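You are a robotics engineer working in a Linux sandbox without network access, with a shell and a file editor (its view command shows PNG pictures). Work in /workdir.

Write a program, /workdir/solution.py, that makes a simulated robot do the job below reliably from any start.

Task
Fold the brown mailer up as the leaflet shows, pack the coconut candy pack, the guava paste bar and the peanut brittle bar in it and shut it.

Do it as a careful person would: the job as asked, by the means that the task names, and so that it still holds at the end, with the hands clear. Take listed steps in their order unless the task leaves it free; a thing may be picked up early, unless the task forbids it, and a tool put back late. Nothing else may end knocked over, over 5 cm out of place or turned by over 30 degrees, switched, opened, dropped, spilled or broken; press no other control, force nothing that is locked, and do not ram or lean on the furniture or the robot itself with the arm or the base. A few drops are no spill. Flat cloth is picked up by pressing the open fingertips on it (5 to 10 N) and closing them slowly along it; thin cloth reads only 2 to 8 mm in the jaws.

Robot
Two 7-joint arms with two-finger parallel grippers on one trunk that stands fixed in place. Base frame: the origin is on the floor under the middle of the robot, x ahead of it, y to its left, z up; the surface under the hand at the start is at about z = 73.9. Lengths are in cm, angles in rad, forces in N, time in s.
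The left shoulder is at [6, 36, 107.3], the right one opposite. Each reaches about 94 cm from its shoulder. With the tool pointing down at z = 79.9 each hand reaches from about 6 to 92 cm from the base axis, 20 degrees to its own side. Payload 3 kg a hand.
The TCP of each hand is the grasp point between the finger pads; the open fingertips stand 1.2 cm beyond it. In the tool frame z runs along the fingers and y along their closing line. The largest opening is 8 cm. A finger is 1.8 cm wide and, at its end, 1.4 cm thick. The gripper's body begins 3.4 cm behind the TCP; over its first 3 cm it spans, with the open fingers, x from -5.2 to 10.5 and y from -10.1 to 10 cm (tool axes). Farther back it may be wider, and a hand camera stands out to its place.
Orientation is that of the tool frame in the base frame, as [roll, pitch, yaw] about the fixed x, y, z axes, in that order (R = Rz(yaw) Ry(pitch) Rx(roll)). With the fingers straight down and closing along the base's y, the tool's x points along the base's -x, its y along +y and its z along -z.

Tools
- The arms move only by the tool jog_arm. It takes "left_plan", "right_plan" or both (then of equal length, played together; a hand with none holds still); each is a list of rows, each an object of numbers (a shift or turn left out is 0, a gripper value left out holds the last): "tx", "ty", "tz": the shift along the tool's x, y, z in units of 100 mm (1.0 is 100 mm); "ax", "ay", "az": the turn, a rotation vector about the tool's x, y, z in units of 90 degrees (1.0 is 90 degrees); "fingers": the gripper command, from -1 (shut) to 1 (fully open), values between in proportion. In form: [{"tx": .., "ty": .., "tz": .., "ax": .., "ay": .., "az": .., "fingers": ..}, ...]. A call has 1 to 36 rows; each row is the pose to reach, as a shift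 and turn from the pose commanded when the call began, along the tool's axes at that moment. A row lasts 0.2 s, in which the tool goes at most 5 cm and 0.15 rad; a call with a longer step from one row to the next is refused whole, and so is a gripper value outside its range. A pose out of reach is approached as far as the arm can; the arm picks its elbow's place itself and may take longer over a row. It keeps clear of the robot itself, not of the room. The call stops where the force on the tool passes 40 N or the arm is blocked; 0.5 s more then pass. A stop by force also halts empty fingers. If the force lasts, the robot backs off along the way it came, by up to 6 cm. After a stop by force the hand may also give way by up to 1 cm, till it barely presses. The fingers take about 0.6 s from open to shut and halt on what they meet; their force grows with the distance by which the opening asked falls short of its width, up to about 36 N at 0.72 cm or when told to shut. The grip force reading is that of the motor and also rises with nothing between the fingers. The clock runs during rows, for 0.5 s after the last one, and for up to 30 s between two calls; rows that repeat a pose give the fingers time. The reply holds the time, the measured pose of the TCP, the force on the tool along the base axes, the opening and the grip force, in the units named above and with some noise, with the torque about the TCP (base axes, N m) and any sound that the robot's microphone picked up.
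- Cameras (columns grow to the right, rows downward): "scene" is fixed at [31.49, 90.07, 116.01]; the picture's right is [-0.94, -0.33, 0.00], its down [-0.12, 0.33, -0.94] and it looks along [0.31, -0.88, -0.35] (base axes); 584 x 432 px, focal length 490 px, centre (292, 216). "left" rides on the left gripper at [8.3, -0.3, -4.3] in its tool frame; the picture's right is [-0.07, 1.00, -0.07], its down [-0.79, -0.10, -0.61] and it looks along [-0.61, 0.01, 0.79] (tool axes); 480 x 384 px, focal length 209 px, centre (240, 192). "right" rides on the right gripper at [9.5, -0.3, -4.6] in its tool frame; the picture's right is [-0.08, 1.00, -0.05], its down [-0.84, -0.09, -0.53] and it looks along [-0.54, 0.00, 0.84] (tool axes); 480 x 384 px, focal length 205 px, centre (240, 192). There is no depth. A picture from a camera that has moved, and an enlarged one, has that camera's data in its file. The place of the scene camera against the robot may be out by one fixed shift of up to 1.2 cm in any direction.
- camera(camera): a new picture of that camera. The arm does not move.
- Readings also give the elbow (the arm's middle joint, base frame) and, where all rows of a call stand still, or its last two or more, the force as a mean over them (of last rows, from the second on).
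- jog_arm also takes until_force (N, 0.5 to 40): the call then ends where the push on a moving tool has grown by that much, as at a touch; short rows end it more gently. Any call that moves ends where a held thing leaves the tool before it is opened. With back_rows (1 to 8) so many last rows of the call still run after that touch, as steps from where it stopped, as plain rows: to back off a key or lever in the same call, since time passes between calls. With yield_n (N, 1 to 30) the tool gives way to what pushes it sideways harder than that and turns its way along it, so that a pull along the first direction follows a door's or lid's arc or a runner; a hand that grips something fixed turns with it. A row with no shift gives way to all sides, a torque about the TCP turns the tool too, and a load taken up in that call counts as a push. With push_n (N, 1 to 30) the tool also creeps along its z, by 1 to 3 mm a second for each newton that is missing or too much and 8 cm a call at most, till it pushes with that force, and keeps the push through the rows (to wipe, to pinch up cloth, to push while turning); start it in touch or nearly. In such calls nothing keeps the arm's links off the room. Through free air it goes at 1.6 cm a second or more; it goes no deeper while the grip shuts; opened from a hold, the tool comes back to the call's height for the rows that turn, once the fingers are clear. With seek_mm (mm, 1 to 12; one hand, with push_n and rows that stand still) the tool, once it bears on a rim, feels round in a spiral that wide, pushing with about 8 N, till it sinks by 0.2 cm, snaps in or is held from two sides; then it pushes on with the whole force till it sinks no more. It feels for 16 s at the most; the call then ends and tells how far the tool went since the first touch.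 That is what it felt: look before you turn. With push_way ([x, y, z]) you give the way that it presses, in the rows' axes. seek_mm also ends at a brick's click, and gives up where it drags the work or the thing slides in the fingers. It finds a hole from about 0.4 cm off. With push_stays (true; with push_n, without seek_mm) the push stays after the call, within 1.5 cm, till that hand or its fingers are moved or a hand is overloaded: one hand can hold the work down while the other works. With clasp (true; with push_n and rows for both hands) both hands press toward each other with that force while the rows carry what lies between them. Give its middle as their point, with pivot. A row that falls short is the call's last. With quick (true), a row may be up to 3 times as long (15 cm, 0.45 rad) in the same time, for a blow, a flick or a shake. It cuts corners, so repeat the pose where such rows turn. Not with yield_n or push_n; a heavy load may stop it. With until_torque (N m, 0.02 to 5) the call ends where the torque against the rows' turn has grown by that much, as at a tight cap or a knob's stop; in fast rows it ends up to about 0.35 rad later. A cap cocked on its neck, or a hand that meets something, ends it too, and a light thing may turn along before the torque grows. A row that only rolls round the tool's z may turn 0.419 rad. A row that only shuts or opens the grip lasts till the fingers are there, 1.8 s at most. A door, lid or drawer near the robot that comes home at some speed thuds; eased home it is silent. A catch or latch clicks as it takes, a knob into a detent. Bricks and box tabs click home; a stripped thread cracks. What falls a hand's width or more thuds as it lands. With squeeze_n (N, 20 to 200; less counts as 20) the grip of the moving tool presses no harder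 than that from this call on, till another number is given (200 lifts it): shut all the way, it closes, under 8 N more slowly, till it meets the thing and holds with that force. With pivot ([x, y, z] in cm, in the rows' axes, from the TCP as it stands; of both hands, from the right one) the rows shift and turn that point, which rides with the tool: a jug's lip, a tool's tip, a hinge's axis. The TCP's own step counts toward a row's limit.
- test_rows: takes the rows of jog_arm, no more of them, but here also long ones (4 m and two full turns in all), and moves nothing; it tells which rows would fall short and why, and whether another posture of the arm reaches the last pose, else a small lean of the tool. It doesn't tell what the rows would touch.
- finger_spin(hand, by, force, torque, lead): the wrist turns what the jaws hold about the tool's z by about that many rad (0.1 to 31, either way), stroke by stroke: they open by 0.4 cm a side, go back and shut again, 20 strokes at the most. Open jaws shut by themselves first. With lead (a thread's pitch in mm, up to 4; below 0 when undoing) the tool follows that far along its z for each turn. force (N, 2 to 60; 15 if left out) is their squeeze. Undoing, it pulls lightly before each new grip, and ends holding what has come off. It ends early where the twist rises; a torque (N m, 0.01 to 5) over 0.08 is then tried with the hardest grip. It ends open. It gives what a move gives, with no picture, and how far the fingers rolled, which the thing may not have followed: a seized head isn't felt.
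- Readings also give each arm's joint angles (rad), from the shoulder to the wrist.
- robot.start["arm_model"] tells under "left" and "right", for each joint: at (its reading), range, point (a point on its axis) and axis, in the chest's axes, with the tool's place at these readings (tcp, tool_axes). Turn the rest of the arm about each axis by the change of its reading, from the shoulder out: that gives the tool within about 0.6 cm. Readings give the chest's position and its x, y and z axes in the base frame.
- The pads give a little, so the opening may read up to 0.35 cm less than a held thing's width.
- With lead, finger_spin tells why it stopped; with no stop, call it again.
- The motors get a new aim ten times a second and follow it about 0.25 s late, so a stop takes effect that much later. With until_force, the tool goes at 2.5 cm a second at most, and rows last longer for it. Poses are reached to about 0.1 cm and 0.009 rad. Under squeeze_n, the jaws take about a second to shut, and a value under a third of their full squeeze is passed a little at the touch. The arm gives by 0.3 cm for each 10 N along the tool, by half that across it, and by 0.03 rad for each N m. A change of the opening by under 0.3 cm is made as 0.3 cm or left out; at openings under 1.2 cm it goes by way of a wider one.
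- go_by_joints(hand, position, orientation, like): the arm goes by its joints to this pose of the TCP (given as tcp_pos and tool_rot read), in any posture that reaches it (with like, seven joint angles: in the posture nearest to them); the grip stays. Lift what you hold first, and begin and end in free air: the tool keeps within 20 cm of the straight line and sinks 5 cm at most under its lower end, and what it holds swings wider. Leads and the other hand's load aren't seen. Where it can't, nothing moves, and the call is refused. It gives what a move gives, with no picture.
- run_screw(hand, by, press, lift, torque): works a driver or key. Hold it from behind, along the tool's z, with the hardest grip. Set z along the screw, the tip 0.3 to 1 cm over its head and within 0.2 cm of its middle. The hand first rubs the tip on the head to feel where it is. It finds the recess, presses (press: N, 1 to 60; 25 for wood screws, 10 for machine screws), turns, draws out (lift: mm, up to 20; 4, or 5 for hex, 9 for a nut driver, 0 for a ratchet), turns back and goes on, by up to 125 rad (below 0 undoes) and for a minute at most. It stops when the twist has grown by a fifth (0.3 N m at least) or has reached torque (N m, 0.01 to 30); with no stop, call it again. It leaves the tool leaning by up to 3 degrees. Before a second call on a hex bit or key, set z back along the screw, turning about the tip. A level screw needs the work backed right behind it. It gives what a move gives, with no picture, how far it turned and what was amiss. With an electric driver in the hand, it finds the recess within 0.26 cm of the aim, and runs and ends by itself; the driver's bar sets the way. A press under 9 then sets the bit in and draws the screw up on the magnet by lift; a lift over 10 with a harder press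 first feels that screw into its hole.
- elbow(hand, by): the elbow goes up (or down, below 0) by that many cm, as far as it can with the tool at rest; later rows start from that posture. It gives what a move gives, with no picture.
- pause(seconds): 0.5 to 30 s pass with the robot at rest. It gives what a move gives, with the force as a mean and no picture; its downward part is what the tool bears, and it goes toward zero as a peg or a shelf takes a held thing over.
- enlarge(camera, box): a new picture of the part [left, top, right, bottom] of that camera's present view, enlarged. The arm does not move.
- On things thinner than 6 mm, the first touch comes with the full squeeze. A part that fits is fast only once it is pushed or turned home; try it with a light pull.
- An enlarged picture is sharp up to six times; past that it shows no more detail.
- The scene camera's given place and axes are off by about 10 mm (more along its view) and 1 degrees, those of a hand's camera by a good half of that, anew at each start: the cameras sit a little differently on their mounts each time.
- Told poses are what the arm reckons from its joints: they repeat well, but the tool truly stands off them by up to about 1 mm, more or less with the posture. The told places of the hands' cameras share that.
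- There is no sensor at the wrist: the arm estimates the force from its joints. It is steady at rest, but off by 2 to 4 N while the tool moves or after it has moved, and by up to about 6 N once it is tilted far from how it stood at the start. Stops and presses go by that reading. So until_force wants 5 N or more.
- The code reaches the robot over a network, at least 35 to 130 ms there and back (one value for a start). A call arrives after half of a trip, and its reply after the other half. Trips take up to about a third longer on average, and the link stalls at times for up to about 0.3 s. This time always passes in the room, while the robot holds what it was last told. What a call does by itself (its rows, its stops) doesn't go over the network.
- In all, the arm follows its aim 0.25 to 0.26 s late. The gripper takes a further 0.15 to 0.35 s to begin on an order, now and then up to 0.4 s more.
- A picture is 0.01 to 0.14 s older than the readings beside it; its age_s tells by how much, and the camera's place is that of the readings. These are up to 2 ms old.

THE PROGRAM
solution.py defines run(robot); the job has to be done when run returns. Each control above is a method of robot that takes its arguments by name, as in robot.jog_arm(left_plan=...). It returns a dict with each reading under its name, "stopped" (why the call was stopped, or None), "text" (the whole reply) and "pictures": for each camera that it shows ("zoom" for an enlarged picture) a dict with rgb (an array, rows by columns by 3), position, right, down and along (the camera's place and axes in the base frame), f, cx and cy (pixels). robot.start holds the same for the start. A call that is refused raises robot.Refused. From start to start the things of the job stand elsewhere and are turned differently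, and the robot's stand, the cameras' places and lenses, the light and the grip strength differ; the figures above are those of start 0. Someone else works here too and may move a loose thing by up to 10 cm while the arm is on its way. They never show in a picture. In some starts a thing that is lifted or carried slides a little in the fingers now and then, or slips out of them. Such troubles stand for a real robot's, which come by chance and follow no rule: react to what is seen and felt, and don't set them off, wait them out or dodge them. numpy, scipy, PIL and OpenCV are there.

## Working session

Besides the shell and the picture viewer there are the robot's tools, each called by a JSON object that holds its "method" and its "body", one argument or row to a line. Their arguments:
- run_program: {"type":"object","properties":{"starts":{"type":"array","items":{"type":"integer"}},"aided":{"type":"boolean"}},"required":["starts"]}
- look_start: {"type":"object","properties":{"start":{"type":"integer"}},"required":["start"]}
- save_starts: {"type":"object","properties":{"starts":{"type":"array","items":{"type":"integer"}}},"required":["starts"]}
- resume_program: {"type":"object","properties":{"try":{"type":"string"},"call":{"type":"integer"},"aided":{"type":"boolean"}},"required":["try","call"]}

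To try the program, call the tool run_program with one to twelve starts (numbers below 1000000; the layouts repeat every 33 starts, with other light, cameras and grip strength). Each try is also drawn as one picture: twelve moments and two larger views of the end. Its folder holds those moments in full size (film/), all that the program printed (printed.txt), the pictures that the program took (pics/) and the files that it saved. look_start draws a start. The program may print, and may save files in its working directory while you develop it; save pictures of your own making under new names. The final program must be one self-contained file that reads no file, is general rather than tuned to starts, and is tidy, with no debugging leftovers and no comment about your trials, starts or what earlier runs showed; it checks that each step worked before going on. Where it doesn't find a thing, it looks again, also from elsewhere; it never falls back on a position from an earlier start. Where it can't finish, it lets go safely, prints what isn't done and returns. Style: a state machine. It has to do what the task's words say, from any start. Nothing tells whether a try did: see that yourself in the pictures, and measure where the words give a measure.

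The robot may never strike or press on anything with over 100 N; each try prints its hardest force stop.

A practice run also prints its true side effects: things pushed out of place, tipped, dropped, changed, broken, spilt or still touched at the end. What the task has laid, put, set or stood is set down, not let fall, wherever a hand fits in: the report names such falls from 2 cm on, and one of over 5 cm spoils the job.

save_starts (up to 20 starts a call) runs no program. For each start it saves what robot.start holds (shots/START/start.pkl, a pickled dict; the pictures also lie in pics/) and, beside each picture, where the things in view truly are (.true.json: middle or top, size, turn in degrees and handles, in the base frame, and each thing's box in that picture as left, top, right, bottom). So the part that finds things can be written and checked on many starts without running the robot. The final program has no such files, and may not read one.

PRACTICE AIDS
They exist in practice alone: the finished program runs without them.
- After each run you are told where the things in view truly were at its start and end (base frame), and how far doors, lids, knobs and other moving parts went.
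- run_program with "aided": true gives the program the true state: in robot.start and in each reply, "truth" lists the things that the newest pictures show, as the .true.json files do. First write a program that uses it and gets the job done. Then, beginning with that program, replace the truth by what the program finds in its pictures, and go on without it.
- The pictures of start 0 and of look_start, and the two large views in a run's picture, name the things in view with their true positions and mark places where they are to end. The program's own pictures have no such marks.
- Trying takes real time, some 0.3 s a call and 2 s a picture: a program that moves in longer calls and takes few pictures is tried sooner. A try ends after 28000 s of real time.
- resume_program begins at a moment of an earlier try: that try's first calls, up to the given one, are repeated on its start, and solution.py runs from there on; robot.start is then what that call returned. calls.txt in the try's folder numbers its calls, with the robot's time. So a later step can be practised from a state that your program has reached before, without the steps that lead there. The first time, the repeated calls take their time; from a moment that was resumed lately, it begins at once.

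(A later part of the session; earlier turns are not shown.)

```bash
cd /workdir && sed -n 900,1340p solution.py
```

```text
    reaches = [reach_of(hand, tip) for hand, tip in tips.items()]
    return max(NEAR_REACH - min(reaches), max(reaches) - FAR_REACH, 3 + (tips["right"][1] - tips["left"][1]) / 2)


# ---------------------------------------------------------------- the job

LID_LENGTH = 10.97
POSE_DOUBT = {"x": 0.5, "y": 0.5, "yaw": 2}
STATIONS = ((22, 60, 108, facing(180, nod=15)), (18, 48, 106, facing(90)), (31, 42, 119, facing(0, nod=-22)))
OUTER_STATIONS = ((38, 52, 116, facing(0, nod=-10)), (50, 40, 118, facing(0, nod=-22)))
PARTS = ("back wall", "left ears", "right ears", "left wall", "right wall", *SWEETS,
         "left wing", "right wing", "lid")
SWING = (0, 1, 2, 4, 7, 13, 22, 34, 46, 58, 70, 80, 90, 100, 110, 120, 130, 135)
TRIES, MOST_STEPS = 4, 100


def lid_frame(lid):
    """On the lid's crease of the formed tray, with z along the lid."""
    return pose([0, BACK_CREASE, 7.65], rot(X, lid))


def tuck_frame(lid, tuck):
    return lid_frame(lid) @ pose([0, 0, LID_LENGTH], rot(X, tuck))


class Job:
    """Each state is a method that does one step, checks it and returns the next state.

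    A state whose check fails raises Trouble. The hands then get clear and the step is tried again.
    """

    def __init__(self, robot):
        self.robot, self.arms = robot, Arms(robot)
        self.tones, self.mounts, self.survey_views = {}, {}, []
        self.mailer, self.sweets, self.table = None, {}, None
        self.edge = self.work = self.tray_place = self.path = None
        self.first = self.holder = self.hold = self.presser = None
        self.pending = self.last_look = self.last_grip = None
        self.done, self.failures, self.parked = set(), Counter(), Counter()

    def run(self):
        state, steps = self.survey, itertools.count()
        while state:
            if next(steps) == MOST_STEPS:
                state = self.give_up
            try:
                state = state()
            except (Trouble, self.robot.Refused) as trouble:
                print(f"{state.__name__}: {trouble}")
                state = self.after_failure(state)
        undone = [part for part in PARTS if part not in self.done]
        print(f"Not done: {', '.join(undone)}." if undone else "The mailer is packed and shut.")

    def after_failure(self, state):
        if state in (self.give_up, self.get_clear):
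            return None
        self.failures[state.__name__] += 1
        if self.failures[state.__name__] >= TRIES:
            return self.give_up
        if state in (self.survey, self.feel_table, self.plan_slide):
            self.pending = self.survey
        elif state in (self.park_sweet, self.slide_blank, self.lift_front):
            self.pending = self.plan_slide
        elif state not in (self.recover, self.catch_front, self.take_front, self.resume):
            self.pending = state
        return self.recover

    def finish(self, part):
        self.done.add(part)
        self.failures.clear()

    def formed(self):
        """Whether a side wall holds the front and back walls upright."""
        return bool(self.done & {"left wall", "right wall"})

    def lies_at(self, place):
        return len(places_between(self.mailer, place)) <= 2

    # -- poses

    def at(self, hand, point, axes, spot=(0, 0, 0), on=np.eye(4)):
        """A tool pose in the mailer's frame, or in a frame 'on' it."""
        return frame_of(self.mailer) @ mirrored(hand, on @ tool_at(point, axes, spot))

    def ready(self, hand):
        """Beside and above the mailer, with the camera on it."""
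        return self.at(hand, [18, -3, 21], facing(60))

    def aside(self, hand):
        return self.at(hand, [28, -3, 24], facing(60))

    def on_front(self, hand, angle, length=4.6):
        """Round the front wall, 'length' from its crease, when it stands at that angle."""
        c, s = cos_sin(angle)
        return self.at(hand, [GRIP_X, FRONT_CREASE - length * c, CARD / 2 + length * s], facing(90, nod=90 - angle))

    def under_front(self, hand, angle, nod, opening, depth=2.4, gap=0.0):
        """With the outer finger's pad against the front wall's free edge."""
        c, s = cos_sin(angle)
        return self.at(hand, [GRIP_X, FRONT_CREASE - WALL * c - gap, WALL * s], facing(90, nod=nod),
                       (0, opening / 2, -depth))

    def on_rim(self, hand, above=0):
        """Where a hand holds the upright front wall, leaning out of the other's way."""
        return self.at(hand, [6.7, FRONT_CREASE, 5.1], facing(90, 21), (0, 0, above))

    def on_wall(self, hand, x, z, opening, lean=0, nod=0):
        """Astride a side wall, with the outer fingertip at x and z."""
        return self.at(hand, [x, -1, z], facing(0, lean, nod), (0, -opening / 2, 0))

    def swung(self, tool, angle):
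        """Where a tool pose gets to when the base tips up round the back crease."""
        frame = frame_of(self.mailer)
        return frame @ hinge(BACK_CREASE * Y + CARD / 2 * Z, X, -angle) @ np.linalg.inv(frame) @ tool

    def carried(self, angle):
        """Where the holding hand is when it has swung the base up round the back crease."""
        c, s = cos_sin(angle)
        return pose(frame_of(self.mailer)[:3, :3] @ [0, 11.35 * (1 - c), 11.4 * s]) @ self.hold

    def side_of(self, sweet):
        return "left" if sweet["y"] > self.mailer["y"] else "right"

    # -- looking

    def view(self, hand):
        self.arms.take_bearings(hand)
        view = View(self.arms.picture(hand), hand, self.tones[hand]).corrected(self.mounts[hand])
        view.ignore_floor(self.table)
        return view

    def rise(self):
        """Both empty hands straight up, over everything on the table or as far as they reach."""
        with contextlib.suppress(Trouble):
            self.arms.move({hand: [raised(tool, max(0, 106 - tool[2, 3]))] for hand, tool in self.arms.aim.items()},
                           step=4.5)
        for hand in HANDS:
            self.arms.unwind(hand)

    def go_overhead(self, station, hands=HANDS):
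        """A station is a viewpoint: how far aside, ahead and high the fingertips are, and the tool's axes."""
        tool, turn = tool_at(station[:3], station[3]), pose([0, 0, 0], rot(Z, -90))
        self.arms.move({hand: self.arms.route(hand, turn @ mirrored(hand, tool)) for hand in hands}, 8, step=4.5)

    def track(self, views, *folds):
        """Brings the mailer's place and the angles of the named creases up to date."""
        doubt = {**POSE_DOUBT, **{fold: 5 for fold in folds}}
        mailer = dict(self.mailer)
        for _ in range(3):
            for fold in folds:
                mailer = folded(mailer, fold, fold_angle(views, mailer, fold))
            fit = fit_outline(mailer_shape, mailer, doubt, views)
            if fit.matched > 25 and fit.share > 0.4:
                self.mailer = fit.state
                return
            mailer = search_mailer(views, {**self.mailer, **{key: mailer[key] for key in POSE_DOUBT}})
        raise Trouble("the mailer is not to be seen where it was")

    def look(self, hand, *folds):
        """Looks at the mailer from the hand's ready pose, unless nothing has moved since it last did."""
        reading, view = self.last_look or (None, None)
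        if reading is not self.arms.reading or view.hand != hand:
            self.arms.go(hand, self.ready(hand), 8)
            if self.arms.unwind(hand, slack=1.6):
                self.arms.go(hand, self.arms.route(hand, self.aside(hand)) + [self.ready(hand)])
            self.arms.raise_elbow(hand)
            view = self.view(hand)
            self.last_look = self.arms.reading, view
        self.track([view], *folds)
        return view

    def expect(self, fold, low, high):
        if not low <= self.mailer[fold] <= high:
            raise Trouble(f"the {fold} stands at {self.mailer[fold]:.0f} degrees")

    # -- holding

    def pinch(self, hand, what, relieved=None):
        """Shuts the jaws gently on a single sheet of card. A 'relieved' hand then stops pressing the mailer down."""
        self.arms.set_jaws(hand, *np.linspace(self.arms.opening(hand), 1.3, 7)[1:])
        self.arms.set_jaws(hand, 0)
        if relieved:
            self.arms.lift(relieved, 3, step=1)
        if not self.arms.pinches(hand):
            raise Trouble(f"the {hand} hand has missed the {what}")
        self.arms.held[hand] = what

    def let_go(self, hand, opening):
        self.arms.held.pop(hand, None)
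        if self.holder == hand:
            self.holder = None
        self.arms.set_jaws(hand, opening, squeeze_n=200)

    def withdraw(self, hand):
        """Empties the hand and draws it back along its fingers, then up, as far as it gets."""
        if self.arms.held.get(hand) in SWEETS and self.arms.carries(hand):
            height = self.table.z + 16 - self.arms.aim[hand][2, 3]
            self.arms.lift(hand, height, step=1)
            beside = off_shoulder(hand, raised(self.last_grip, 2.5))
            self.arms.approach(hand, self.arms.route(hand, raised(beside, 12)) + [beside, self.last_grip])
        self.let_go(hand, np.clip(self.arms.opening(hand) + 1.5, 3, 8))
        tool, clear = self.arms.aim[hand], self.mailer["z"] + 22
        back = off_shoulder(hand, tool @ pose(-6 * Z))
        if tool[2, 3] < clear + 1:
            with contextlib.suppress(Trouble):
                self.arms.go(hand, [tool @ pose(-2 * Z), back, raised(back, max(0, clear - back[2, 3]))],
                             step=[0.8, 0.8, 1.5])

    def press_flat(self, hand, point, axes, opening):
        """Holds a flat panel down on the table."""
        self.arms.approach(hand, [self.at(hand, [*point, z], axes, CAMERA_SIDE) for z in (4, 0.6)], opening)
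        self.arms.touch_down(hand)
        self.arms.lift(hand, -0.7, step=0.25)

    def stand_front_up(self, hand):
        self.arms.go(hand, [self.on_front(hand, angle, 5) for angle in (67, 78, 90)], turn=0.06)
        self.mailer["front"] = 90
        self.holder, self.hold = hand, self.arms.aim[hand]

    def set_down(self):
        self.arms.touch_down(self.holder)
        self.hold = self.arms.aim[self.holder]

    def lower_base(self, lowest=0):
        """The holding hand swings the base back down from wherever it has got to."""
        way = [self.carried(angle) for angle in SWING[::-1] if angle >= lowest]
        nearest = np.argmin([distance(tool, self.arms.aim[self.holder])[0] for tool in way])
        self.arms.go(self.holder, way[nearest:])

    def draw_to(self, place, *beside):
        """Draws the mailer over the table by its front wall; a hand 'beside' it goes along."""
        back = np.linalg.inv(frame_of(self.mailer))
        places = places_between(self.mailer, place)[1:]
        self.arms.move({hand: [frame_of(each) @ back @ self.arms.aim[hand] for each in places]
                        for hand in (self.holder, *beside)}, step=1)
        self.mailer, self.hold = places[-1], self.arms.aim[self.holder]

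    def pinch_rim(self, hand):
        self.arms.approach(hand, [self.at(hand, [16, -7, 15], facing(75)), self.on_rim(hand, 4), self.on_rim(hand)],
                           3 if self.formed() else 4.2)
        self.pinch(hand, "front wall")
        self.holder, self.hold = hand, self.arms.aim[hand]

    def free(self, hand):
        """Frees this hand by giving the front wall to the other."""
        if self.holder == hand:
            if self.formed():
                self.stand_back()
            self.look(OTHER[hand])
            self.pinch_rim(OTHER[hand])
            if not self.formed():
                self.let_go(hand, 3)
                self.arms.go(hand, [self.on_rim(hand, 5), self.at(hand, [18, -7, 15], facing(75))], step=[1.5, 3])
        if not self.arms.pinches(self.holder):
            raise Trouble("the front wall is no longer held")

    def stand_back(self):
        """Leaves the mailer standing by itself."""
        if self.holder:
            self.first = self.holder
            self.let_go(self.first, 3)
            self.arms.go(self.first, [self.on_rim(self.first, 5), self.aside(self.first)], step=[1.5, 3])

    def on_wall_top(self, x, z, lean=55):
        return self.at(self.presser, [x, -3, z], facing(90, lean), CAMERA_SIDE)

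    def steady(self):
        """The nearer hand bears on a side wall, lest a push on the lid slide the mailer off. Gives the free hand."""
        if not self.presser:
            self.stand_back()
            self.presser = "left" if self.mailer["y"] > 0 else "right"
            self.look(self.presser, "lid")
            way = [self.on_wall_top(*place) for place in ((18, 14, 35), (13, 10), (9.55, 8.4))]
            self.arms.approach(self.presser, way, 1.5)
            self.arms.touch_down(self.presser)
            self.arms.lift(self.presser, -0.35, step=0.15)
        return OTHER[self.presser]

    def hand_for(self, part):
        """The hand on a side where that part is still to do, made free to work."""
        hand = self.holder if f"{OTHER[self.holder]} {part}" in self.done else OTHER[self.holder]
        self.free(hand)
        return hand

    def locate(self, hand, name):
        """Looks for a sweet from where the hand is, then from farther off. Tells how far it has moved."""
        expected = self.sweets[name]
        seen = find_sweets([self.view(hand)], self.mailer, [name], expected)
        for station in (STATIONS[-1], *OUTER_STATIONS, STATIONS[1]):
            if seen:
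                break
            self.arms.lift(hand, max(0, 106 - self.arms.aim[hand][2, 3]))
            self.go_overhead(station, [hand])
            seen = find_sweets([self.view(hand)], self.mailer, [name])
        if not seen:
            raise Trouble(f"the {name} is not to be seen")
        self.sweets.update(seen)
        return np.hypot(seen[name]["x"] - expected["x"], seen[name]["y"] - expected["y"])

    def others(self, name):
        return [state for other, state in self.sweets.items() if other != name]

    def pick(self, hand, name, shift=0.0, lean=0):
        """Takes a sweet by its long sides and lifts it clear of the others."""
        def above(z):
            return self.table.sweet_grip(hand, self.sweets[name], shift) @ tool_at([0, 0, z], facing(90))

        doubted = np.eye(4)
        for _ in range(TRIES):
            self.arms.go(hand, self.arms.route(hand, off_shoulder(hand, above(24))), 8, step=4.5)
            if self.locate(hand, name) > 4 or self.formed() and self.make_room(hand, above(0)):
                continue
            self.arms.go(hand, off_shoulder(hand, above(11)))
            if self.locate(hand, name) > 1.2:
                continue
            frame, width = self.table.sweet_grip(hand, self.sweets[name], shift), self.sweets[name]["width"]
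            play = np.minimum(finger_play(frame, width, self.others(name)), (8 - width) / 2)
            axes = facing(90, lean if reach_of(hand, frame[:3, 3]) > 26 else 0)
            grip = frame @ tool_at([0, (play[1] - play[0]) / 2, 0.5], axes)
            beside = off_shoulder(hand, raised(grip, 2.5))
            self.arms.go(hand, [beside, raised(grip, 2.5)], width + play.sum(), step=1.5)
            if self.view(hand).bare_share(self.sweets[name]) < 0.1 or distance(frame, doubted)[0] < 0.5:
                break
            doubted = frame
            self.arms.go(hand, [beside, raised(beside, 8)])
        else:
            raise Trouble(f"the {name} does not keep its place")
        self.arms.go(hand, grip, step=0.5, until_force=12)
        if name == COCONUT:
            self.arms.set_jaws(hand, *np.linspace(width, width - 2.1, 4))
        else:
            self.arms.set_jaws(hand, 0, squeeze_n=20)
        if not self.arms.carries(hand):
            raise Trouble(f"the {name} is not between the fingers")
        self.arms.held[hand], self.last_grip = name, grip
        self.arms.go(hand, [raised(grip, 2.5), off_shoulder(hand, raised(grip, 3.5))], step=1)

    def make_room(self, hand, tool):
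        """Draws the tray aside if the hand would meet it at that pose. Tells whether it had to."""
        away = Grid.away_from(Grid.drawn([apply(tool, HAND_OUTLINE)[:, :2]]))
        for shift in range(0, 19, 3):
            place = {**self.mailer, "y": self.mailer["y"] + shift * SIDE[hand]}
            if away[Grid.drawn(footprint(mailer_shape(place)))].min() > (2 if shift else 0.5):
                break
        if shift:
            self.arms.go(hand, self.arms.route(hand, self.aside(hand)))
            self.pinch_rim(OTHER[hand])
            self.draw_to(place)
            self.stand_back()
        return shift > 0

    def release(self, hand, name):
        self.let_go(hand, min(self.sweets[name]["width"] + 0.7, 6.2))

    # -- states: after a failure

    def recover(self):
        """Gets the working hand clear, and the holding hand back to its place or to a fresh hold."""
        self.last_look = self.presser = None
        if self.mailer is None:
            return self.pending
        if self.holder and not self.arms.pinches(self.holder):
            self.holder = None
        for hand in HANDS:
            if hand != self.holder:
                self.withdraw(hand)
                self.arms.unwind(hand)
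        if self.pending in (self.survey, self.plan_slide):
            return self.pending
        self.arms.move({hand: self.arms.route(hand, self.aside(hand)) for hand in HANDS if hand != self.holder})
        if self.pending in (self.pack_sweet, self.lower_lid, self.tuck_in, self.press_home):
            return self.pending
        if self.failures["fold_ears"] > 1:
            self.stand_back()
        if self.holder is None:
            return self.catch_front if self.pending == self.fold_back else self.take_front
        self.lower_base()
        return self.pending

    def catch_front(self):
        """Takes the front wall in the air if the mailer has come to rest on its lid, and sets the base down."""
        hand = self.first
        self.arms.move({each: [self.at(each, [27, 0, 24], facing(85))] for each in HANDS}, 8)
        views = [self.view(each) for each in HANDS]
        try:
            for _ in range(2):
                self.mailer = sprung_back(views, self.mailer)
                self.track(views)
        finally:
            tipped = self.mailer.pop("base")
        if tipped < 12:
            return self.take_front

        def on_wall(share, length):
            tool = self.on_front(hand, np.interp(share, [0, 1], [self.mailer["front"], 90]), length)
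            return self.swung(tool, (1 - share) * tipped)

        self.arms.approach(hand, [raised(on_wall(0, 10), 4), on_wall(0, 10), on_wall(0, 4.3)], 6)
        self.pinch(hand, "front wall")
        self.arms.go(hand, [on_wall(share, 5) for share in np.linspace(0, 1, 7)], step=1.2)
        self.holder, self.mailer["front"] = hand, 90
        self.set_down()
        self.free(hand)
        return self.resume

    def give_up(self):
        """Lets go of everything, with the mailer standing on the table."""
        if self.holder:
            self.withdraw(OTHER[self.holder])
            self.lower_base()
        for hand in HANDS if self.mailer else ():
            self.withdraw(hand)
        return None

    # -- states: getting ready

    def survey(self):
        """Finds the blank, and by its known outline how the hand cameras really sit."""
        self.rise()
        pictures = []
        for station in STATIONS + (OUTER_STATIONS if self.failures else ()):
            self.go_overhead(station)
            pictures += [(self.arms.picture(hand), hand) for hand in HANDS]
        views = [View(*picture) for picture in pictures]
        self.mailer = find_blank(views, 74.0)
        self.tones = {hand: card_tone([v for v in views if v.hand == hand], self.mailer) for hand in HANDS}
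        self.survey_views = [View(picture, hand, self.tones[hand]) for picture, hand in pictures]
        self.calibrate({"z": 1.5})
        return self.feel_table

    def calibrate(self, also):
        mounts = {(hand, i): doubt for hand in HANDS for i, doubt in enumerate(MOUNT_DOUBT)}
        fit = fit_outline(mailer_shape, self.mailer, {"x": 3, "y": 3, "yaw": 5, **mounts, **also},
                          self.survey_views, (16, 12, 8, 5, 3, 3))
        if fit.share < 0.6:
            raise Trouble("the pictures do not agree on where the mailer lies")
        self.mounts = {hand: mount_of(fit.state, hand) for hand in HANDS}
        self.mailer = {key: fit.state[key] for key in PIVOT}
        views = [view.corrected(self.mounts[view.hand]) for view in self.survey_views]
        self.sweets = find_sweets(views, self.mailer, SWEETS)
        if len(self.sweets) < len(SWEETS):
```

```bash
cd /workdir && sed -n 1340,1640p solution.py
```

```text
        if len(self.sweets) < len(SWEETS):
            raise Trouble("not all the sweets are to be seen")
        self.table = Table(views, self.mailer, self.sweets)

    def feel_table(self):
        """Measures the table's height with the fingertips of both hands."""
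        heights = []
        for hand in HANDS:
            spot = self.table.bare_spot(hand)
            touch = tool_at([*spot, self.mailer["z"]], facing(90 + easy_yaw(hand, spot)))
            way = self.arms.route(hand, raised(touch, 28)) + [raised(touch, 4), raised(touch, 0.9)]
            self.arms.approach(hand, way, 0)
            self.arms.touch_down(hand)
            heights.append(self.arms.aim[hand][2, 3] - TIP + 0.01)
            self.arms.lift(hand, 30, step=4.5)
        if np.ptp(heights) > 0.22:
            raise Trouble("the hands do not agree on the table's height")
        self.mailer["z"] = np.mean(heights)
        self.calibrate({})
        self.work, self.tray_place = map(self.table.work_place, (BLANK_ZONE, TRAY_ZONE))
        self.first, self.edge = self.table.edge_place(self.work)
        return self.plan_slide

    def plan_slide(self):
        """Looks at the table afresh and decides what to move next."""
        self.rise()
        self.go_overhead(STATIONS[-1])
        views = [self.view(hand) for hand in HANDS]
        self.mailer = find_blank(views, self.table.z)
        self.track(views)
        self.sweets.update(find_sweets(views, self.mailer, SWEETS))
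        before, self.path = self.path, self.table.slide_path(self.mailer, self.edge)
        if before and len(self.path) < len(before) - 3:
            del self.failures["slide_blank"]
        return self.park_sweet if self.in_the_way() else self.slide_blank

    def room_needed(self):
        """The part of the table that the blank and the hands pass over."""
        places = self.path + places_between(self.edge, self.work)
        hands = [(frame_of(place), LOW_ZONE) for place in places_between(self.work, self.tray_place)]
        return Grid.drawn(footprint(sum(map(mailer_shape, places), hands)))

    def in_the_way(self):
        away = Grid.away_from(self.room_needed())
        return [name for name, sweet in self.sweets.items()
                if away[Grid.drawn(footprint(sweet_shape(sweet)))].min() < 1 and self.parked[name] < 2]

    def park_sweet(self):
        """Sets a sweet down out of the mailer's way."""
        name = self.in_the_way()[0]
        hand = self.side_of(self.sweets[name])
        spot = self.table.parking_place(hand, self.sweets[name], self.others(name), self.room_needed())
        self.pick(hand, name)
        yaw = easy_yaw(hand, spot) + np.clip(twist_of(hand, self.last_grip), -90, 90)
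        place = tool_at([*spot, self.table.z + 0.55], facing(90 + yaw))
        self.arms.go(hand, self.arms.route(hand, raised(place, 3.5)), step=2)
        self.arms.go(hand, place, step=0.5)
        self.release(hand, name)
        self.arms.lift(hand, 6)
        self.sweets[name].update(x=spot[0], y=spot[1], yaw=yaw)
        self.parked[name] += 1
        return self.plan_slide

    def slide_blank(self):
        """Slides the blank toward the table's edge with a fingertip in two of its inner corners."""
        count, grips = self.table.stroke(self.path)
        if count < 2:
            raise Trouble("the hands have no room to slide the mailer")

        def tools(places, gap, *heights):
            return {hand: [frame_of(place) @ corner_tool(*grips[hand], gap, z) for place in places for z in heights]
                    for hand in HANDS}

        above = tools([self.mailer], 0.5, 29, 9)
        self.arms.move({hand: self.arms.route(hand, high) + [low] for hand, (high, low) in above.items()}, 0, step=4.5)
        self.track([self.view(hand) for hand in HANDS])
        if not self.lies_at(self.path[0]):
            raise Trouble("the mailer has been moved")
        self.arms.move(tools([self.mailer], 0.5, 2.5), step=1.5)
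        try:
            self.arms.move(tools([self.mailer], 0.5, 0.1), step=0.4, until_force=12)
            self.arms.move(tools([self.mailer] + self.path[1:count], 0, 0.1), step=1.2)
            self.mailer = dict(self.path[count - 1])
            self.arms.move(tools([self.mailer], 0.4, 0.1))
        finally:
            self.arms.move({hand: [raised(tool, 6)] for hand, tool in self.arms.aim.items()}, step=2)
        return self.lift_front if count == len(self.path) else self.plan_slide

    # -- states: the tray

    def lift_front(self):
        """Lifts the jutting front wall by its edge, reaches deeper once it lies along the finger, and stands it up."""
        hand, other = self.first, OTHER[self.first]
        self.rise()
        self.go_overhead(STATIONS[1])
        self.track([self.view(each) for each in HANDS])
        opening, press = 7.9, facing(90, 24)
        jut = -self.table.depth(apply(frame_of(self.mailer), [GRIP_X * SIDE[hand], FRONT_CREASE - WALL, 0]))
        if jut < OVERHANG - 0.9 or not self.lies_at(self.edge):
            raise Trouble("the mailer does not lie at the table's edge")
        start = self.under_front(hand, 0, 12, opening, 1, gap=1.1)
        self.arms.move({hand: self.arms.route(hand, raised(start, 6)),
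                        other: self.arms.route(other, self.at(other, [6, 4, 8], press))}, opening, step=4.5)
        self.press_flat(other, [3, 4], press, opening)
        self.arms.go(hand, start, step=0.8)
        self.arms.go(hand, [self.under_front(hand, angle, min(16 + angle, 35), opening, 1.6)
                            for angle in range(0, 61, 10)], step=0.4)
        for angle, opening in ((60, opening), (57, 6), (54, 4.2), (50, 2.6)):
            self.arms.go(hand, self.under_front(hand, angle, 35, opening, 3.3), opening, step=0.2)
        self.arms.go(hand, self.on_front(hand, 55, 4.1))
        self.pinch(hand, "front wall", other)
        self.arms.go(other, self.at(other, [10, 4, 10], press))
        self.stand_front_up(hand)
        return self.draw_to_work

    def draw_to_work(self):
        """Brings the mailer to where both arms have room for it."""
        other = OTHER[self.holder]
        self.draw_to(self.work, other)
        self.set_down()
        self.look(other)
        if not self.arms.pinches(self.holder) or not self.lies_at(self.work):
            raise Trouble("the mailer has not come along")
        return self.fold_back

    def fold_back(self):
        """Holds the lid down and swings the base over it, which creases the back wall."""
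        hand, other = self.holder, OTHER[self.holder]
        self.look(other, "back")
        if self.mailer["back"] > 48:
            return self.move_on
        axes, corner = facing(180, 12, -15), (FINGER_HALF_WIDTH, FINGER_THICKNESS, 0)
        height = 18 * np.tan(np.radians(self.mailer["back"]))
        self.arms.go(other, [self.at(other, [12, 14, 7 + height], facing(135))]
                     + [self.at(other, [8, 20, z], axes, corner) for z in (4 + height, 1.2, -0.4)], 0,
                     step=[3, 3, 0.7, 0.25])
        with contextlib.suppress(Trouble):
            self.arms.go(hand, [self.carried(angle) for angle in SWING[4:]])
        if not self.arms.pinches(hand):
            raise Trouble("the front wall has slipped out of the fingers")
        self.arms.wait(5)
        self.mailer["back"] = 60
        self.lower_base(80)
        self.arms.go(other, [raised(self.arms.aim[other], 4), self.at(other, [19, 16, 12], facing(150)),
                             self.at(other, [30, 12, 20], facing(120)), self.at(other, [32, 3, 24], facing(90))])
        self.lower_base()
        self.look(other, "back")
        self.expect("back", 48, 100)
        return self.move_on

    def move_on(self):
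        """With the lid off the table, the mailer can stand where the arms reach better."""
        self.work, self.pending = self.tray_place, self.crease_back
        return self.resume

    def crease_back(self):
        """Bends the back wall far over the base, so that it springs back to upright."""
        hand, other = self.holder, OTHER[self.holder]
        self.look(other, "back")
        self.arms.go(other, self.at(other, [22, 0, 14], facing(90, 15)), 6)
        self.press_flat(other, [22, 0], facing(90, 15), 6)
        self.let_go(hand, 8)
        self.mailer["front"] = 48
        self.arms.go(hand, [self.at(hand, point, facing(90)) for point in (
            [GRIP_X, -8, 5], [GRIP_X, -8, 11], [18, -3, 19])], step=[0.8, 3, 3])

        def behind(angle, length=6.7):
            c, s = cos_sin(angle)
            point = [2, BACK_CREASE + length * c + CARD / 2 * s, CARD / 2 + length * s - CARD / 2 * c]
            return self.at(hand, point, facing(180, nod=-np.interp(angle, [125, 145], [12, 0])), BLIND_SIDE)

        over, rest = [(105, 22.5), (118, 22), (129, 21)], min(self.mailer["back"], 75)
        self.arms.go(hand, [self.at(hand, [21, 10, 28], facing(140)), behind(rest, 29.5),
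                            behind(rest - 5, 27), behind(rest - 4, 23)], 0)
        self.arms.go(hand, [behind(*place) for place in [(75, 22.5), (90, 22.5), *over]], step=1.2)
        self.arms.go(hand, [behind(130, length) for length in (17, 9, 6.7)], step=[0.4, 1.2, 0.2])
        self.arms.go(hand, [behind(angle) for angle in range(139, 164, 6)], step=0.15)
        self.arms.wait(5 + 5 * self.failures["crease_back"])
        self.mailer.update({"back": 93, "left back ear": -37, "right back ear": -37})
        self.arms.go(hand, [behind(150), behind(135), behind(130, 8)]
                     + [behind(*place) for place in [*over[::-1], (85, 23)]], step=1.5)
        self.arms.go(hand, [behind(85, 29), self.at(hand, [20, 3, 29], facing(120))])
        self.look(hand, "back", "front")
        self.expect("back", 85, 110)
        self.finish("back wall")
        self.first, self.pending = hand, self.fold_ears
        return self.take_front

    def take_front(self):
        """Takes hold of the front wall where it has sprung back to."""
        hand, other = self.first, OTHER[self.first]
        self.look(hand, *(() if self.formed() else ("back", "front")), "lid")
        if self.mailer["front"] > 75:
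            self.pinch_rim(hand)
            return self.resume
        start = self.under_front(hand, 30, 30, 5.4, gap=1)
        self.arms.approach(hand, [self.at(hand, [GRIP_X, -9, 13], facing(90)), raised(start, 5), start], 5.4)
        self.arms.go(hand, self.on_front(hand, 55), step=1)
        self.pinch(hand, "front wall", other)
        self.arms.go(other, self.at(other, [24, -4, 14], facing(60)), 4)
        self.stand_front_up(hand)
        self.set_down()
        self.free(hand)
        return self.resume

    def resume(self):
        """Draws the held mailer back to the work place if it has strayed."""
        if not self.lies_at(self.work):
            self.draw_to(self.work, OTHER[self.holder])
        return self.pending

    def fold_ears(self):
        """Folds the two ears of one side square to their walls."""
        hand = self.hand_for("ears")
        front, back = f"{hand} front ear", f"{hand} back ear"
        self.look(hand, "back", front, back)
        for ear, fold in ((front, self.fold_front_ear), (back, self.fold_back_ear)):
            if self.mailer[ear] < 77:
                fold(hand, 5 + 5 * self.failures["fold_ears"])
                self.mailer[ear] = 87
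        self.look(hand, "back", front, back)
        self.expect(front, 77, 125)
        self.expect(back, 77, 125)
        self.finish(f"{hand} ears")
        return self.fold_wall if f"{OTHER[hand]} ears" in self.done else self.fold_ears

    def fold_front_ear(self, hand, seconds):
        """Sweeps the ear round with the shut fingers, far enough to spring back square."""
        def beside(angle, z=5.1, gap=0.0):
            c, s = cos_sin(angle)
            across, along = np.abs(cos_sin(angle + 25))
            gap += CARD / 2 + FINGER_HALF_WIDTH * across + FINGER_THICKNESS * along
            return self.at(hand, [9.49 + 3.3 * c + gap * s, FRONT_CREASE + 3.3 * s - gap * c, z], facing(-25))

        self.arms.approach(hand, [beside(0, 9, 1.2), beside(0, gap=1.2)], 0)
        self.arms.go(hand, [beside(angle) for angle in range(0, 151, 10)])
        self.arms.wait(seconds)
        self.arms.go(hand, [beside(angle) for angle in range(135, 59, -15)] + [beside(60, 12)])

    def fold_back_ear(self, hand, seconds):
        """Pushes the ear in from the side and squeezes it against the back wall."""
        opening, axes = 4.6, facing(-90, 75, 15)

        def pushing(angle, length, z):
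            c, s = cos_sin(angle)
            point = [9.69 + length * c + CARD / 2 * s, BACK_CREASE - length * s + CARD / 2 * c, z]
            return self.at(hand, point, axes, (0, -opening / 2 - 1.4 * (angle <= 90), 0))

        def astride(x, width):
            return self.at(hand, [x, 6.15, 5.6], axes, (0, width / 2, 0))

        self.arms.go(hand, [self.at(hand, [24, 0, 14], facing(-25)), self.at(hand, [24, 5, 10], facing(-60, 35)),
                            self.at(hand, [20, 14, 7], axes), self.at(hand, [16, 14, 5], axes)], opening)
        self.arms.go(hand, [pushing(*place) for place in ((-60, 5.3, 4), (-42, 4.3, 4), (-20, 4, 4), (0, 3.8, 4),
                                                          (25, 4.4, 4), (45, 4.6, 4.2))], step=1.2)
        self.arms.go(hand, [pushing(*place) for place in ((60, 4.5, 4.6), (75, 4.3, 5.0), (90, 4.1, 5.2),
                                                          (105, 2.6, 5.4), (120, 2.6, 5.4), (135, 2.7, 5.3))]
                     + [astride(6.7, opening)], step=0.6)
        for width in (3.4, 2.2):
            self.arms.go(hand, astride(6.7, width), width, step=0.2)
        self.arms.wait(seconds)
        self.arms.go(hand, astride(6.7, 3.4), 3.4, step=0.2)
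        self.arms.go(hand, [astride(9, 3.4), astride(16, 3.4), self.at(hand, [22, 2, 8], axes),
                            self.at(hand, [24, -3, 15], facing(-25))], step=[0.8, 1.5, 2, 3])

    def fold_wall(self):
        """Rolls one side wall over its ears and locks it in the base."""
        hand = self.hand_for("wall")
        wall = f"{hand} wall"
        self.look(hand, "back", wall)
        if f"{wall} creased" in self.done and self.mailer[wall] > 38:
            self.bring_wall_back(hand, self.mailer[wall])
        else:
            self.raise_wall(hand)
        self.roll_wall(hand)
        self.seat_wall(hand)
        self.mailer = {**folded(self.mailer, wall, 90), f"{hand} front ear": 90, f"{hand} back ear": 90}
        self.look(hand, "back", wall)
        self.expect(wall, 80, 100)
        self.mailer = {**folded(self.mailer, wall, 90), "front": 90}
        self.finish(wall)
        return self.tip_lid_back if f"{OTHER[hand]} wall" in self.done else self.fold_wall

    def raise_wall(self, hand):
        """Tips the mailer so that a fingertip gets under the side wall, and leads the wall up and over."""
        def tipped(angle):
            return self.swung(raised(self.hold, 0.2), angle)

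        def under(x, z):
            return self.at(hand, [x, -3.6, z], facing(-90, 45), CAMERA_SIDE)

        def over(x, z, lean):
            return self.at(hand, [x, -1, z], facing(0, lean, -4), (0, FINGER_THICKNESS, 0))

        self.arms.approach(hand, [self.at(hand, [24, -3, 15], facing(-25))] + [under(27, z) for z in (9, 4, 1.8)], 0)
        self.arms.go(self.holder, [tipped(angle) for angle in (5, 12, 19, 26)], step=1)
        self.arms.go(hand, under(23.5, 1.8), step=1)
        self.arms.move({self.holder: [tipped(angle) for angle in (19, 12, 5, 2)] + [self.hold],
                        hand: [under(23.3, 3.2), under(23.1, 3.7), under(22.9, 4.2), under(22.8, 4.5)]},
                       step=[1, 1, 1, 1, 0.15])
        self.arms.go(hand, [under(21, 7.5), under(18.8, 9.8)] + [over(*place) for place in (
```

```bash
cd /workdir && sed -n 1640,1870p solution.py
```

```text
        self.arms.go(hand, [under(21, 7.5), under(18.8, 9.8)] + [over(*place) for place in (
            (18, 10, 50), (14, 10.4, 50), (9.8, 10.6, 45), (7.2, 10.2, 25), (5.2, 8.8, 5))], step=1)
        for width in (2, 4, 5.6):
            self.arms.go(hand, self.on_wall(hand, 5.6 + width, 8.6, width), width)

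    def bring_wall_back(self, hand, rest):
        """Stands up a side wall that has sprung half open again."""
        def astride(angle, length=6.5, gap=1.3):
            c, s = cos_sin(angle)
            return self.on_wall(hand, 9.82 + length * c + gap * s, length * s - gap * c, 6.6, min(45, 105 - angle), -5)

        self.arms.approach(hand, [self.at(hand, [20, -2, 17], facing(0)), astride(rest, 12), astride(rest)], 6.6)
        self.arms.go(hand, [astride(angle, gap=0.4) for angle in np.linspace(rest, 90, 6)], step=0.8)

    def roll_wall(self, hand):
        """Squeezes the inner wall against the outer one, then rocks and bears down till its tabs click."""
        self.arms.go(hand, [self.on_wall(hand, x, z, 5.6) for x, z in ((10.8, 6.8), (10.3, 5), (10.3, 3.8))], step=0.6)
        for width in (4, 2.8, 2, 1.4):
            self.arms.go(hand, self.on_wall(hand, 10, 3.8, max(width, 1.9), -3), width)
        self.done.add(f"{hand} wall creased")
        clicks = self.arms.clicks
        self.arms.set_jaws(hand, 0)
        for z in (3.8, 3.3, 3, 2.8):
            if self.arms.clicks < clicks + 2:
                rocking = [self.on_wall(hand, 9.97, z, 1, lean) for lean in (12, -4, 0)]
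                with contextlib.suppress(Trouble):
                    self.arms.go(hand, rocking, step=0.2, turn=0.03)
        thickness = self.arms.opening(hand)
        self.arms.set_jaws(hand, 3)
        if not 0.7 < thickness < 1.2:
            raise Trouble(f"the {hand} side wall did not close round its ears")

    def seat_wall(self, hand):
        """Presses the wall's top home with the palm."""
        self.arms.go(hand, [self.at(hand, [9.5, -1, z], facing(0)) for z in (3.8, 2.3)], step=0.15)
        self.arms.wait(1)
        self.arms.go(hand, [self.at(hand, [9.5, -1, 10], facing(0)), self.at(hand, [13, -4, 15], facing(10))])

    # -- states: packing and shutting

    def tip_lid_back(self):
        """Bends the lid back out of the way by its tuck flap, creasing the flap as well."""
        hand = OTHER[self.holder]
        self.look(hand, "back", "lid")
        start = max(0, self.mailer["lid"] / -88)

        def on_tuck(share, length=5):
            return self.at(hand, [4, 0, length], facing(90), on=tuck_frame(-88 * share, 108 * share))

        self.arms.approach(hand, [self.at(hand, [14, -3, 29], facing(70)), on_tuck(start, 9), on_tuck(start)])
        self.pinch(hand, "tuck flap")
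        self.arms.go(hand, [on_tuck(share, 5.1) for share in np.linspace(start, 1, 13)], step=1)
        self.arms.wait(4)
        self.arms.go(hand, [on_tuck(share, 5.1) for share in (0.85, 0.7, 0.56)], step=1.5)
        self.let_go(hand, 5)
        self.arms.go(hand, on_tuck(0.56, 11))
        self.mailer.update(back=90, lid=-50, tuck=60)
        self.look(hand, "lid")
        self.expect("lid", -80, -38)
        return self.pack_sweet

    def pack_sweet(self):
        """Lays the next sweet in the tray."""
        name = next(name for name in SWEETS if name not in self.done)
        hand = self.side_of(self.sweets[name])
        self.stand_back()
        self.arms.go(OTHER[hand], self.aside(OTHER[hand]), 8)
        if not in_tray(self.look(hand, "lid"), self.mailer, name):
            self.lay_in(hand, name)
            if not in_tray(self.look(hand, "lid"), self.mailer, name):
                raise Trouble(f"the {name} is not in the tray")
        self.finish(name)
        del self.sweets[name]
        self.pending = self.fold_wing
        return self.pack_sweet if self.sweets else self.take_front

    def lay_in(self, hand, name):
        """The palm meets the rim early, so the lower sweets go in aslant, with one end down."""
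        shift, lean, depth = {COCONUT: (1.8, 12, 3.4), GUAVA: (1.5, 4, 3.4), PEANUT: (1.5, 0, 4.3)}[name]
        self.pick(hand, name, shift, lean)
        self.track([self.view(OTHER[hand])])

        def over(x, y, z, lean=0):
            return self.at(hand, [x, y, z], facing(90, lean))

        x, y, _ = mirrored(hand, np.linalg.inv(frame_of(self.mailer)) @ self.last_grip)[:3, 3]
        if x < 27 and y > 10:
            self.arms.go(hand, pose((27 - x) * SIDE[hand] * frame_of(self.mailer)[:3, 0]) @ self.arms.aim[hand], step=2)
        self.arms.go(hand, self.arms.route(hand, over(27, 0, 4.5, lean))
                     + [over(22, -2, 15.5), over(10, -2, 15.5), over(1, -1, 15.5)], step=2)
        self.track([self.view(OTHER[hand])])
        self.arms.go(hand, [over(1, 0, 13), over(1, 0, 8), over(2.3, 0, depth)], step=[1, 1, 0.5])
        self.release(hand, name)
        self.arms.go(hand, [over(2.3, 0, 9), over(6, -2, 17)], step=[1, 3])

    def fold_wing(self):
        """Swings a wing in by a pinch, then squeezes it against the lid."""
        hand = self.hand_for("wing")
        wing = f"{hand} wing"
        self.look(hand, "lid", wing)
        opening, axes, lid, rest = 5, facing(90, 68), lid_frame(self.mailer["lid"]), self.mailer[wing]

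        def pinching(angle, length=4.6):
            return self.at(hand, [length, 0, 6.2], facing(90, 55), on=lid @ pose(8.7 * X, rot(Z, -angle)))

        def pushing(angle, length):
            c, s = cos_sin(angle)
            point = [9 + length * c + CARD / 2 * s, -length * s + CARD / 2 * c, 6.4]
            return self.at(hand, point, axes, (0, opening / 2 + 1.4 * (angle <= 90), 0), lid)

        def astride(x, width):
            return self.at(hand, [x, 0.4, 6.4], axes, (0, -width / 2, 0), lid)

        self.arms.go(hand, self.at(hand, [22, -1, 17], facing(60)), opening)
        if rest < 45:
            self.arms.approach(hand, [pinching(rest, 9), pinching(rest)])
            self.pinch(hand, "wing")
            self.arms.go(hand, [pinching(angle) for angle in np.linspace(rest, 105, 8)])
            self.arms.wait(3)
            self.arms.go(hand, [pinching(angle) for angle in (90, 75, 60)])
            self.let_go(hand, opening)
        self.arms.go(hand, [pinching(60, 8.5), pushing(50, 11), pushing(35, 9), pushing(35, 5.5)])
        self.arms.go(hand, [pushing(*place) for place in ((50, 5.5), (70, 5.4), (90, 5.1), (105, 3.5), (120, 3.4),
                                                          (135, 3.5))] + [astride(5.6, opening)], step=0.7)
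        for width in (3.6, 2.4, 1.3):
            self.arms.go(hand, astride(5.6, width), width, step=0.2)
        self.arms.wait(5 + 5 * self.failures["fold_wing"])
        self.arms.go(hand, astride(5.6, 3.4), 3.4, step=0.2)
        self.arms.go(hand, [astride(9, 3.4), astride(16, 3.4), self.at(hand, [22, -3, 17], facing(60))],
                     step=[0.8, 2.5, 3])
        self.mailer[wing] = 97
        self.arms.go(hand, self.aside(hand), 8)
        self.track([self.view(hand), self.look(hand, "lid")], wing)
        self.expect(wing, 86, 130)
        self.finish(wing)
        return self.lower_lid if f"{OTHER[hand]} wing" in self.done else self.fold_wing

    def lower_lid(self):
        """Bends the lid forward till it stays over the tray with its wings inside."""
        hand = self.steady()
        self.look(hand, "lid")

        def behind(lid, nod, length):
            length, back = (11.1, 11.1 - length) if lid <= nod else (length, 0)
            return self.at(hand, apply(lid_frame(lid), [4.5, CARD / 2, length]), facing(180, nod=nod),
                           (-FINGER_HALF_WIDTH, 0, -back))

        self.arms.go(hand, [self.at(hand, [20, 8, 23], facing(120)), self.at(hand, [14, 16, 24], facing(170, nod=-15)),
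                            self.at(hand, [4.5, 17, 22], facing(180, nod=-20)),
                            pose(2 * frame_of(self.mailer)[:3, 1]) @ behind(-50, -20, 9.8)], 4)
        self.arms.go(hand, [behind(*place) for place in (
            (-35, -20, 9.6), (-20, -20, 9.3), (-5, -20, 8.9), (15, -15, 8.4), (35, -10, 7.9), (60, -5, 7.5))], step=0.7)
        self.arms.wait(4 + 4 * self.failures["lower_lid"])
        self.mailer.update(lid=22, tuck=60)
        self.arms.go(hand, [behind(35, -10, 7.6), behind(10, -20, 7.6),
                            self.at(hand, [6, 12, 18], facing(180, nod=-20)), self.at(hand, [19, 10, 22], facing(130))])
        self.look(hand, "lid")
        self.expect("lid", 5, 60)
        return self.tuck_in

    def tuck_in(self):
        """Astride the lid's front crease, squeezes the flap under and leads it down behind the front wall."""
        hand, span = self.steady(), 4.3
        self.look(hand, "lid")
        if self.mailer["lid"] > 45:
            self.raise_lid(hand)

        def on_lid(lid):
            return apply(lid_frame(lid), [1, CARD / 2, LID_LENGTH - span])

        def astride(lid, tuck, above=0):
            on_tuck = apply(tuck_frame(lid, tuck), [1, CARD / 2, span])
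            across = on_lid(lid) - on_tuck
            axes = facing(90, nod=np.degrees(np.arctan2(across[2], across[1])))
            return self.at(hand, on_tuck + across / 2 + 0.18 * Y, axes, (0, 0, above)), np.linalg.norm(across)

        rest = self.mailer["lid"]
        self.arms.approach(hand, [self.at(hand, [12, 0, 25], facing(80, nod=-20)), astride(rest, 62, 4)[0],
                                  astride(rest, 62)[0]], 7.9)
        for share, tuck in ((0.3, 74), (0.45, 87), (0.6, 100), (0.8, 111), (1, 119)):
            self.arms.go(hand, *astride(rest + share * (43 - rest), tuck), step=0.3)
        self.arms.go(hand, [astride(*place)[0] for place in ((48, 119), (53, 119), (57, 117), (61, 115))], step=0.3)
        for lid, nod, width in ((63, 22, 5.8), (68, 15, 6.6), (78, 10, 6.6), (86, 8, 6.6), (92.5, 8, 6.6)):
            self.arms.go(hand, self.at(hand, on_lid(lid), facing(90, nod=nod), (0, -width / 2, 0)), width, step=0.3)
            if lid == 63:
                self.arms.go(self.presser, [self.on_wall_top(12, 10), self.on_wall_top(16, 14)], step=[0.6, 3])
        self.arms.wait(6)
        self.arms.lift(hand, 10)
        self.mailer.update(lid=90, tuck=90)
        self.look(hand, "lid", "tuck")
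        self.expect("lid", 76, 100)
        return self.press_home

    def press_home(self):
        """Presses the lid down once more if it gapes."""
        hand = OTHER[self.presser] if self.presser else self.first
        if lid_gap(self.look(hand), self.mailer) > 0.55:
            self.arms.approach(hand, [self.at(hand, [1, -4, z], facing(90)) for z in (15, 11, 6.9)], 0)
            self.arms.wait(20)
            self.arms.lift(hand, 10)
            if lid_gap(self.look(hand), self.mailer) > 0.55:
                raise Trouble("the lid does not lie flush")
        self.finish("lid")
        return self.get_clear

    def raise_lid(self, hand):
        """Lifts a lid that hangs too low for its flap to clear the front wall."""
        def under(lid, x=6.3, gap=2.0):
            return self.at(hand, apply(tuck_frame(lid, 48), [x, -gap, 4]), facing(90, 68))

        low = self.mailer["lid"]
        self.arms.approach(hand, [under(low, 15, 2.8), under(low, gap=2.8)], 0)
        self.arms.go(hand, [under(lid) for lid in np.linspace(low, 3, 6)], step=0.8)
        self.arms.wait(4)
        self.arms.go(hand, [under(20), under(40), under(40, 15)], step=1.5)
        self.mailer.update(lid=22, tuck=55)
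        self.look(hand, "lid")
        self.expect("lid", 0, 45)

    def get_clear(self):
        self.rise()


def run(robot):
    Job(robot).run()
```

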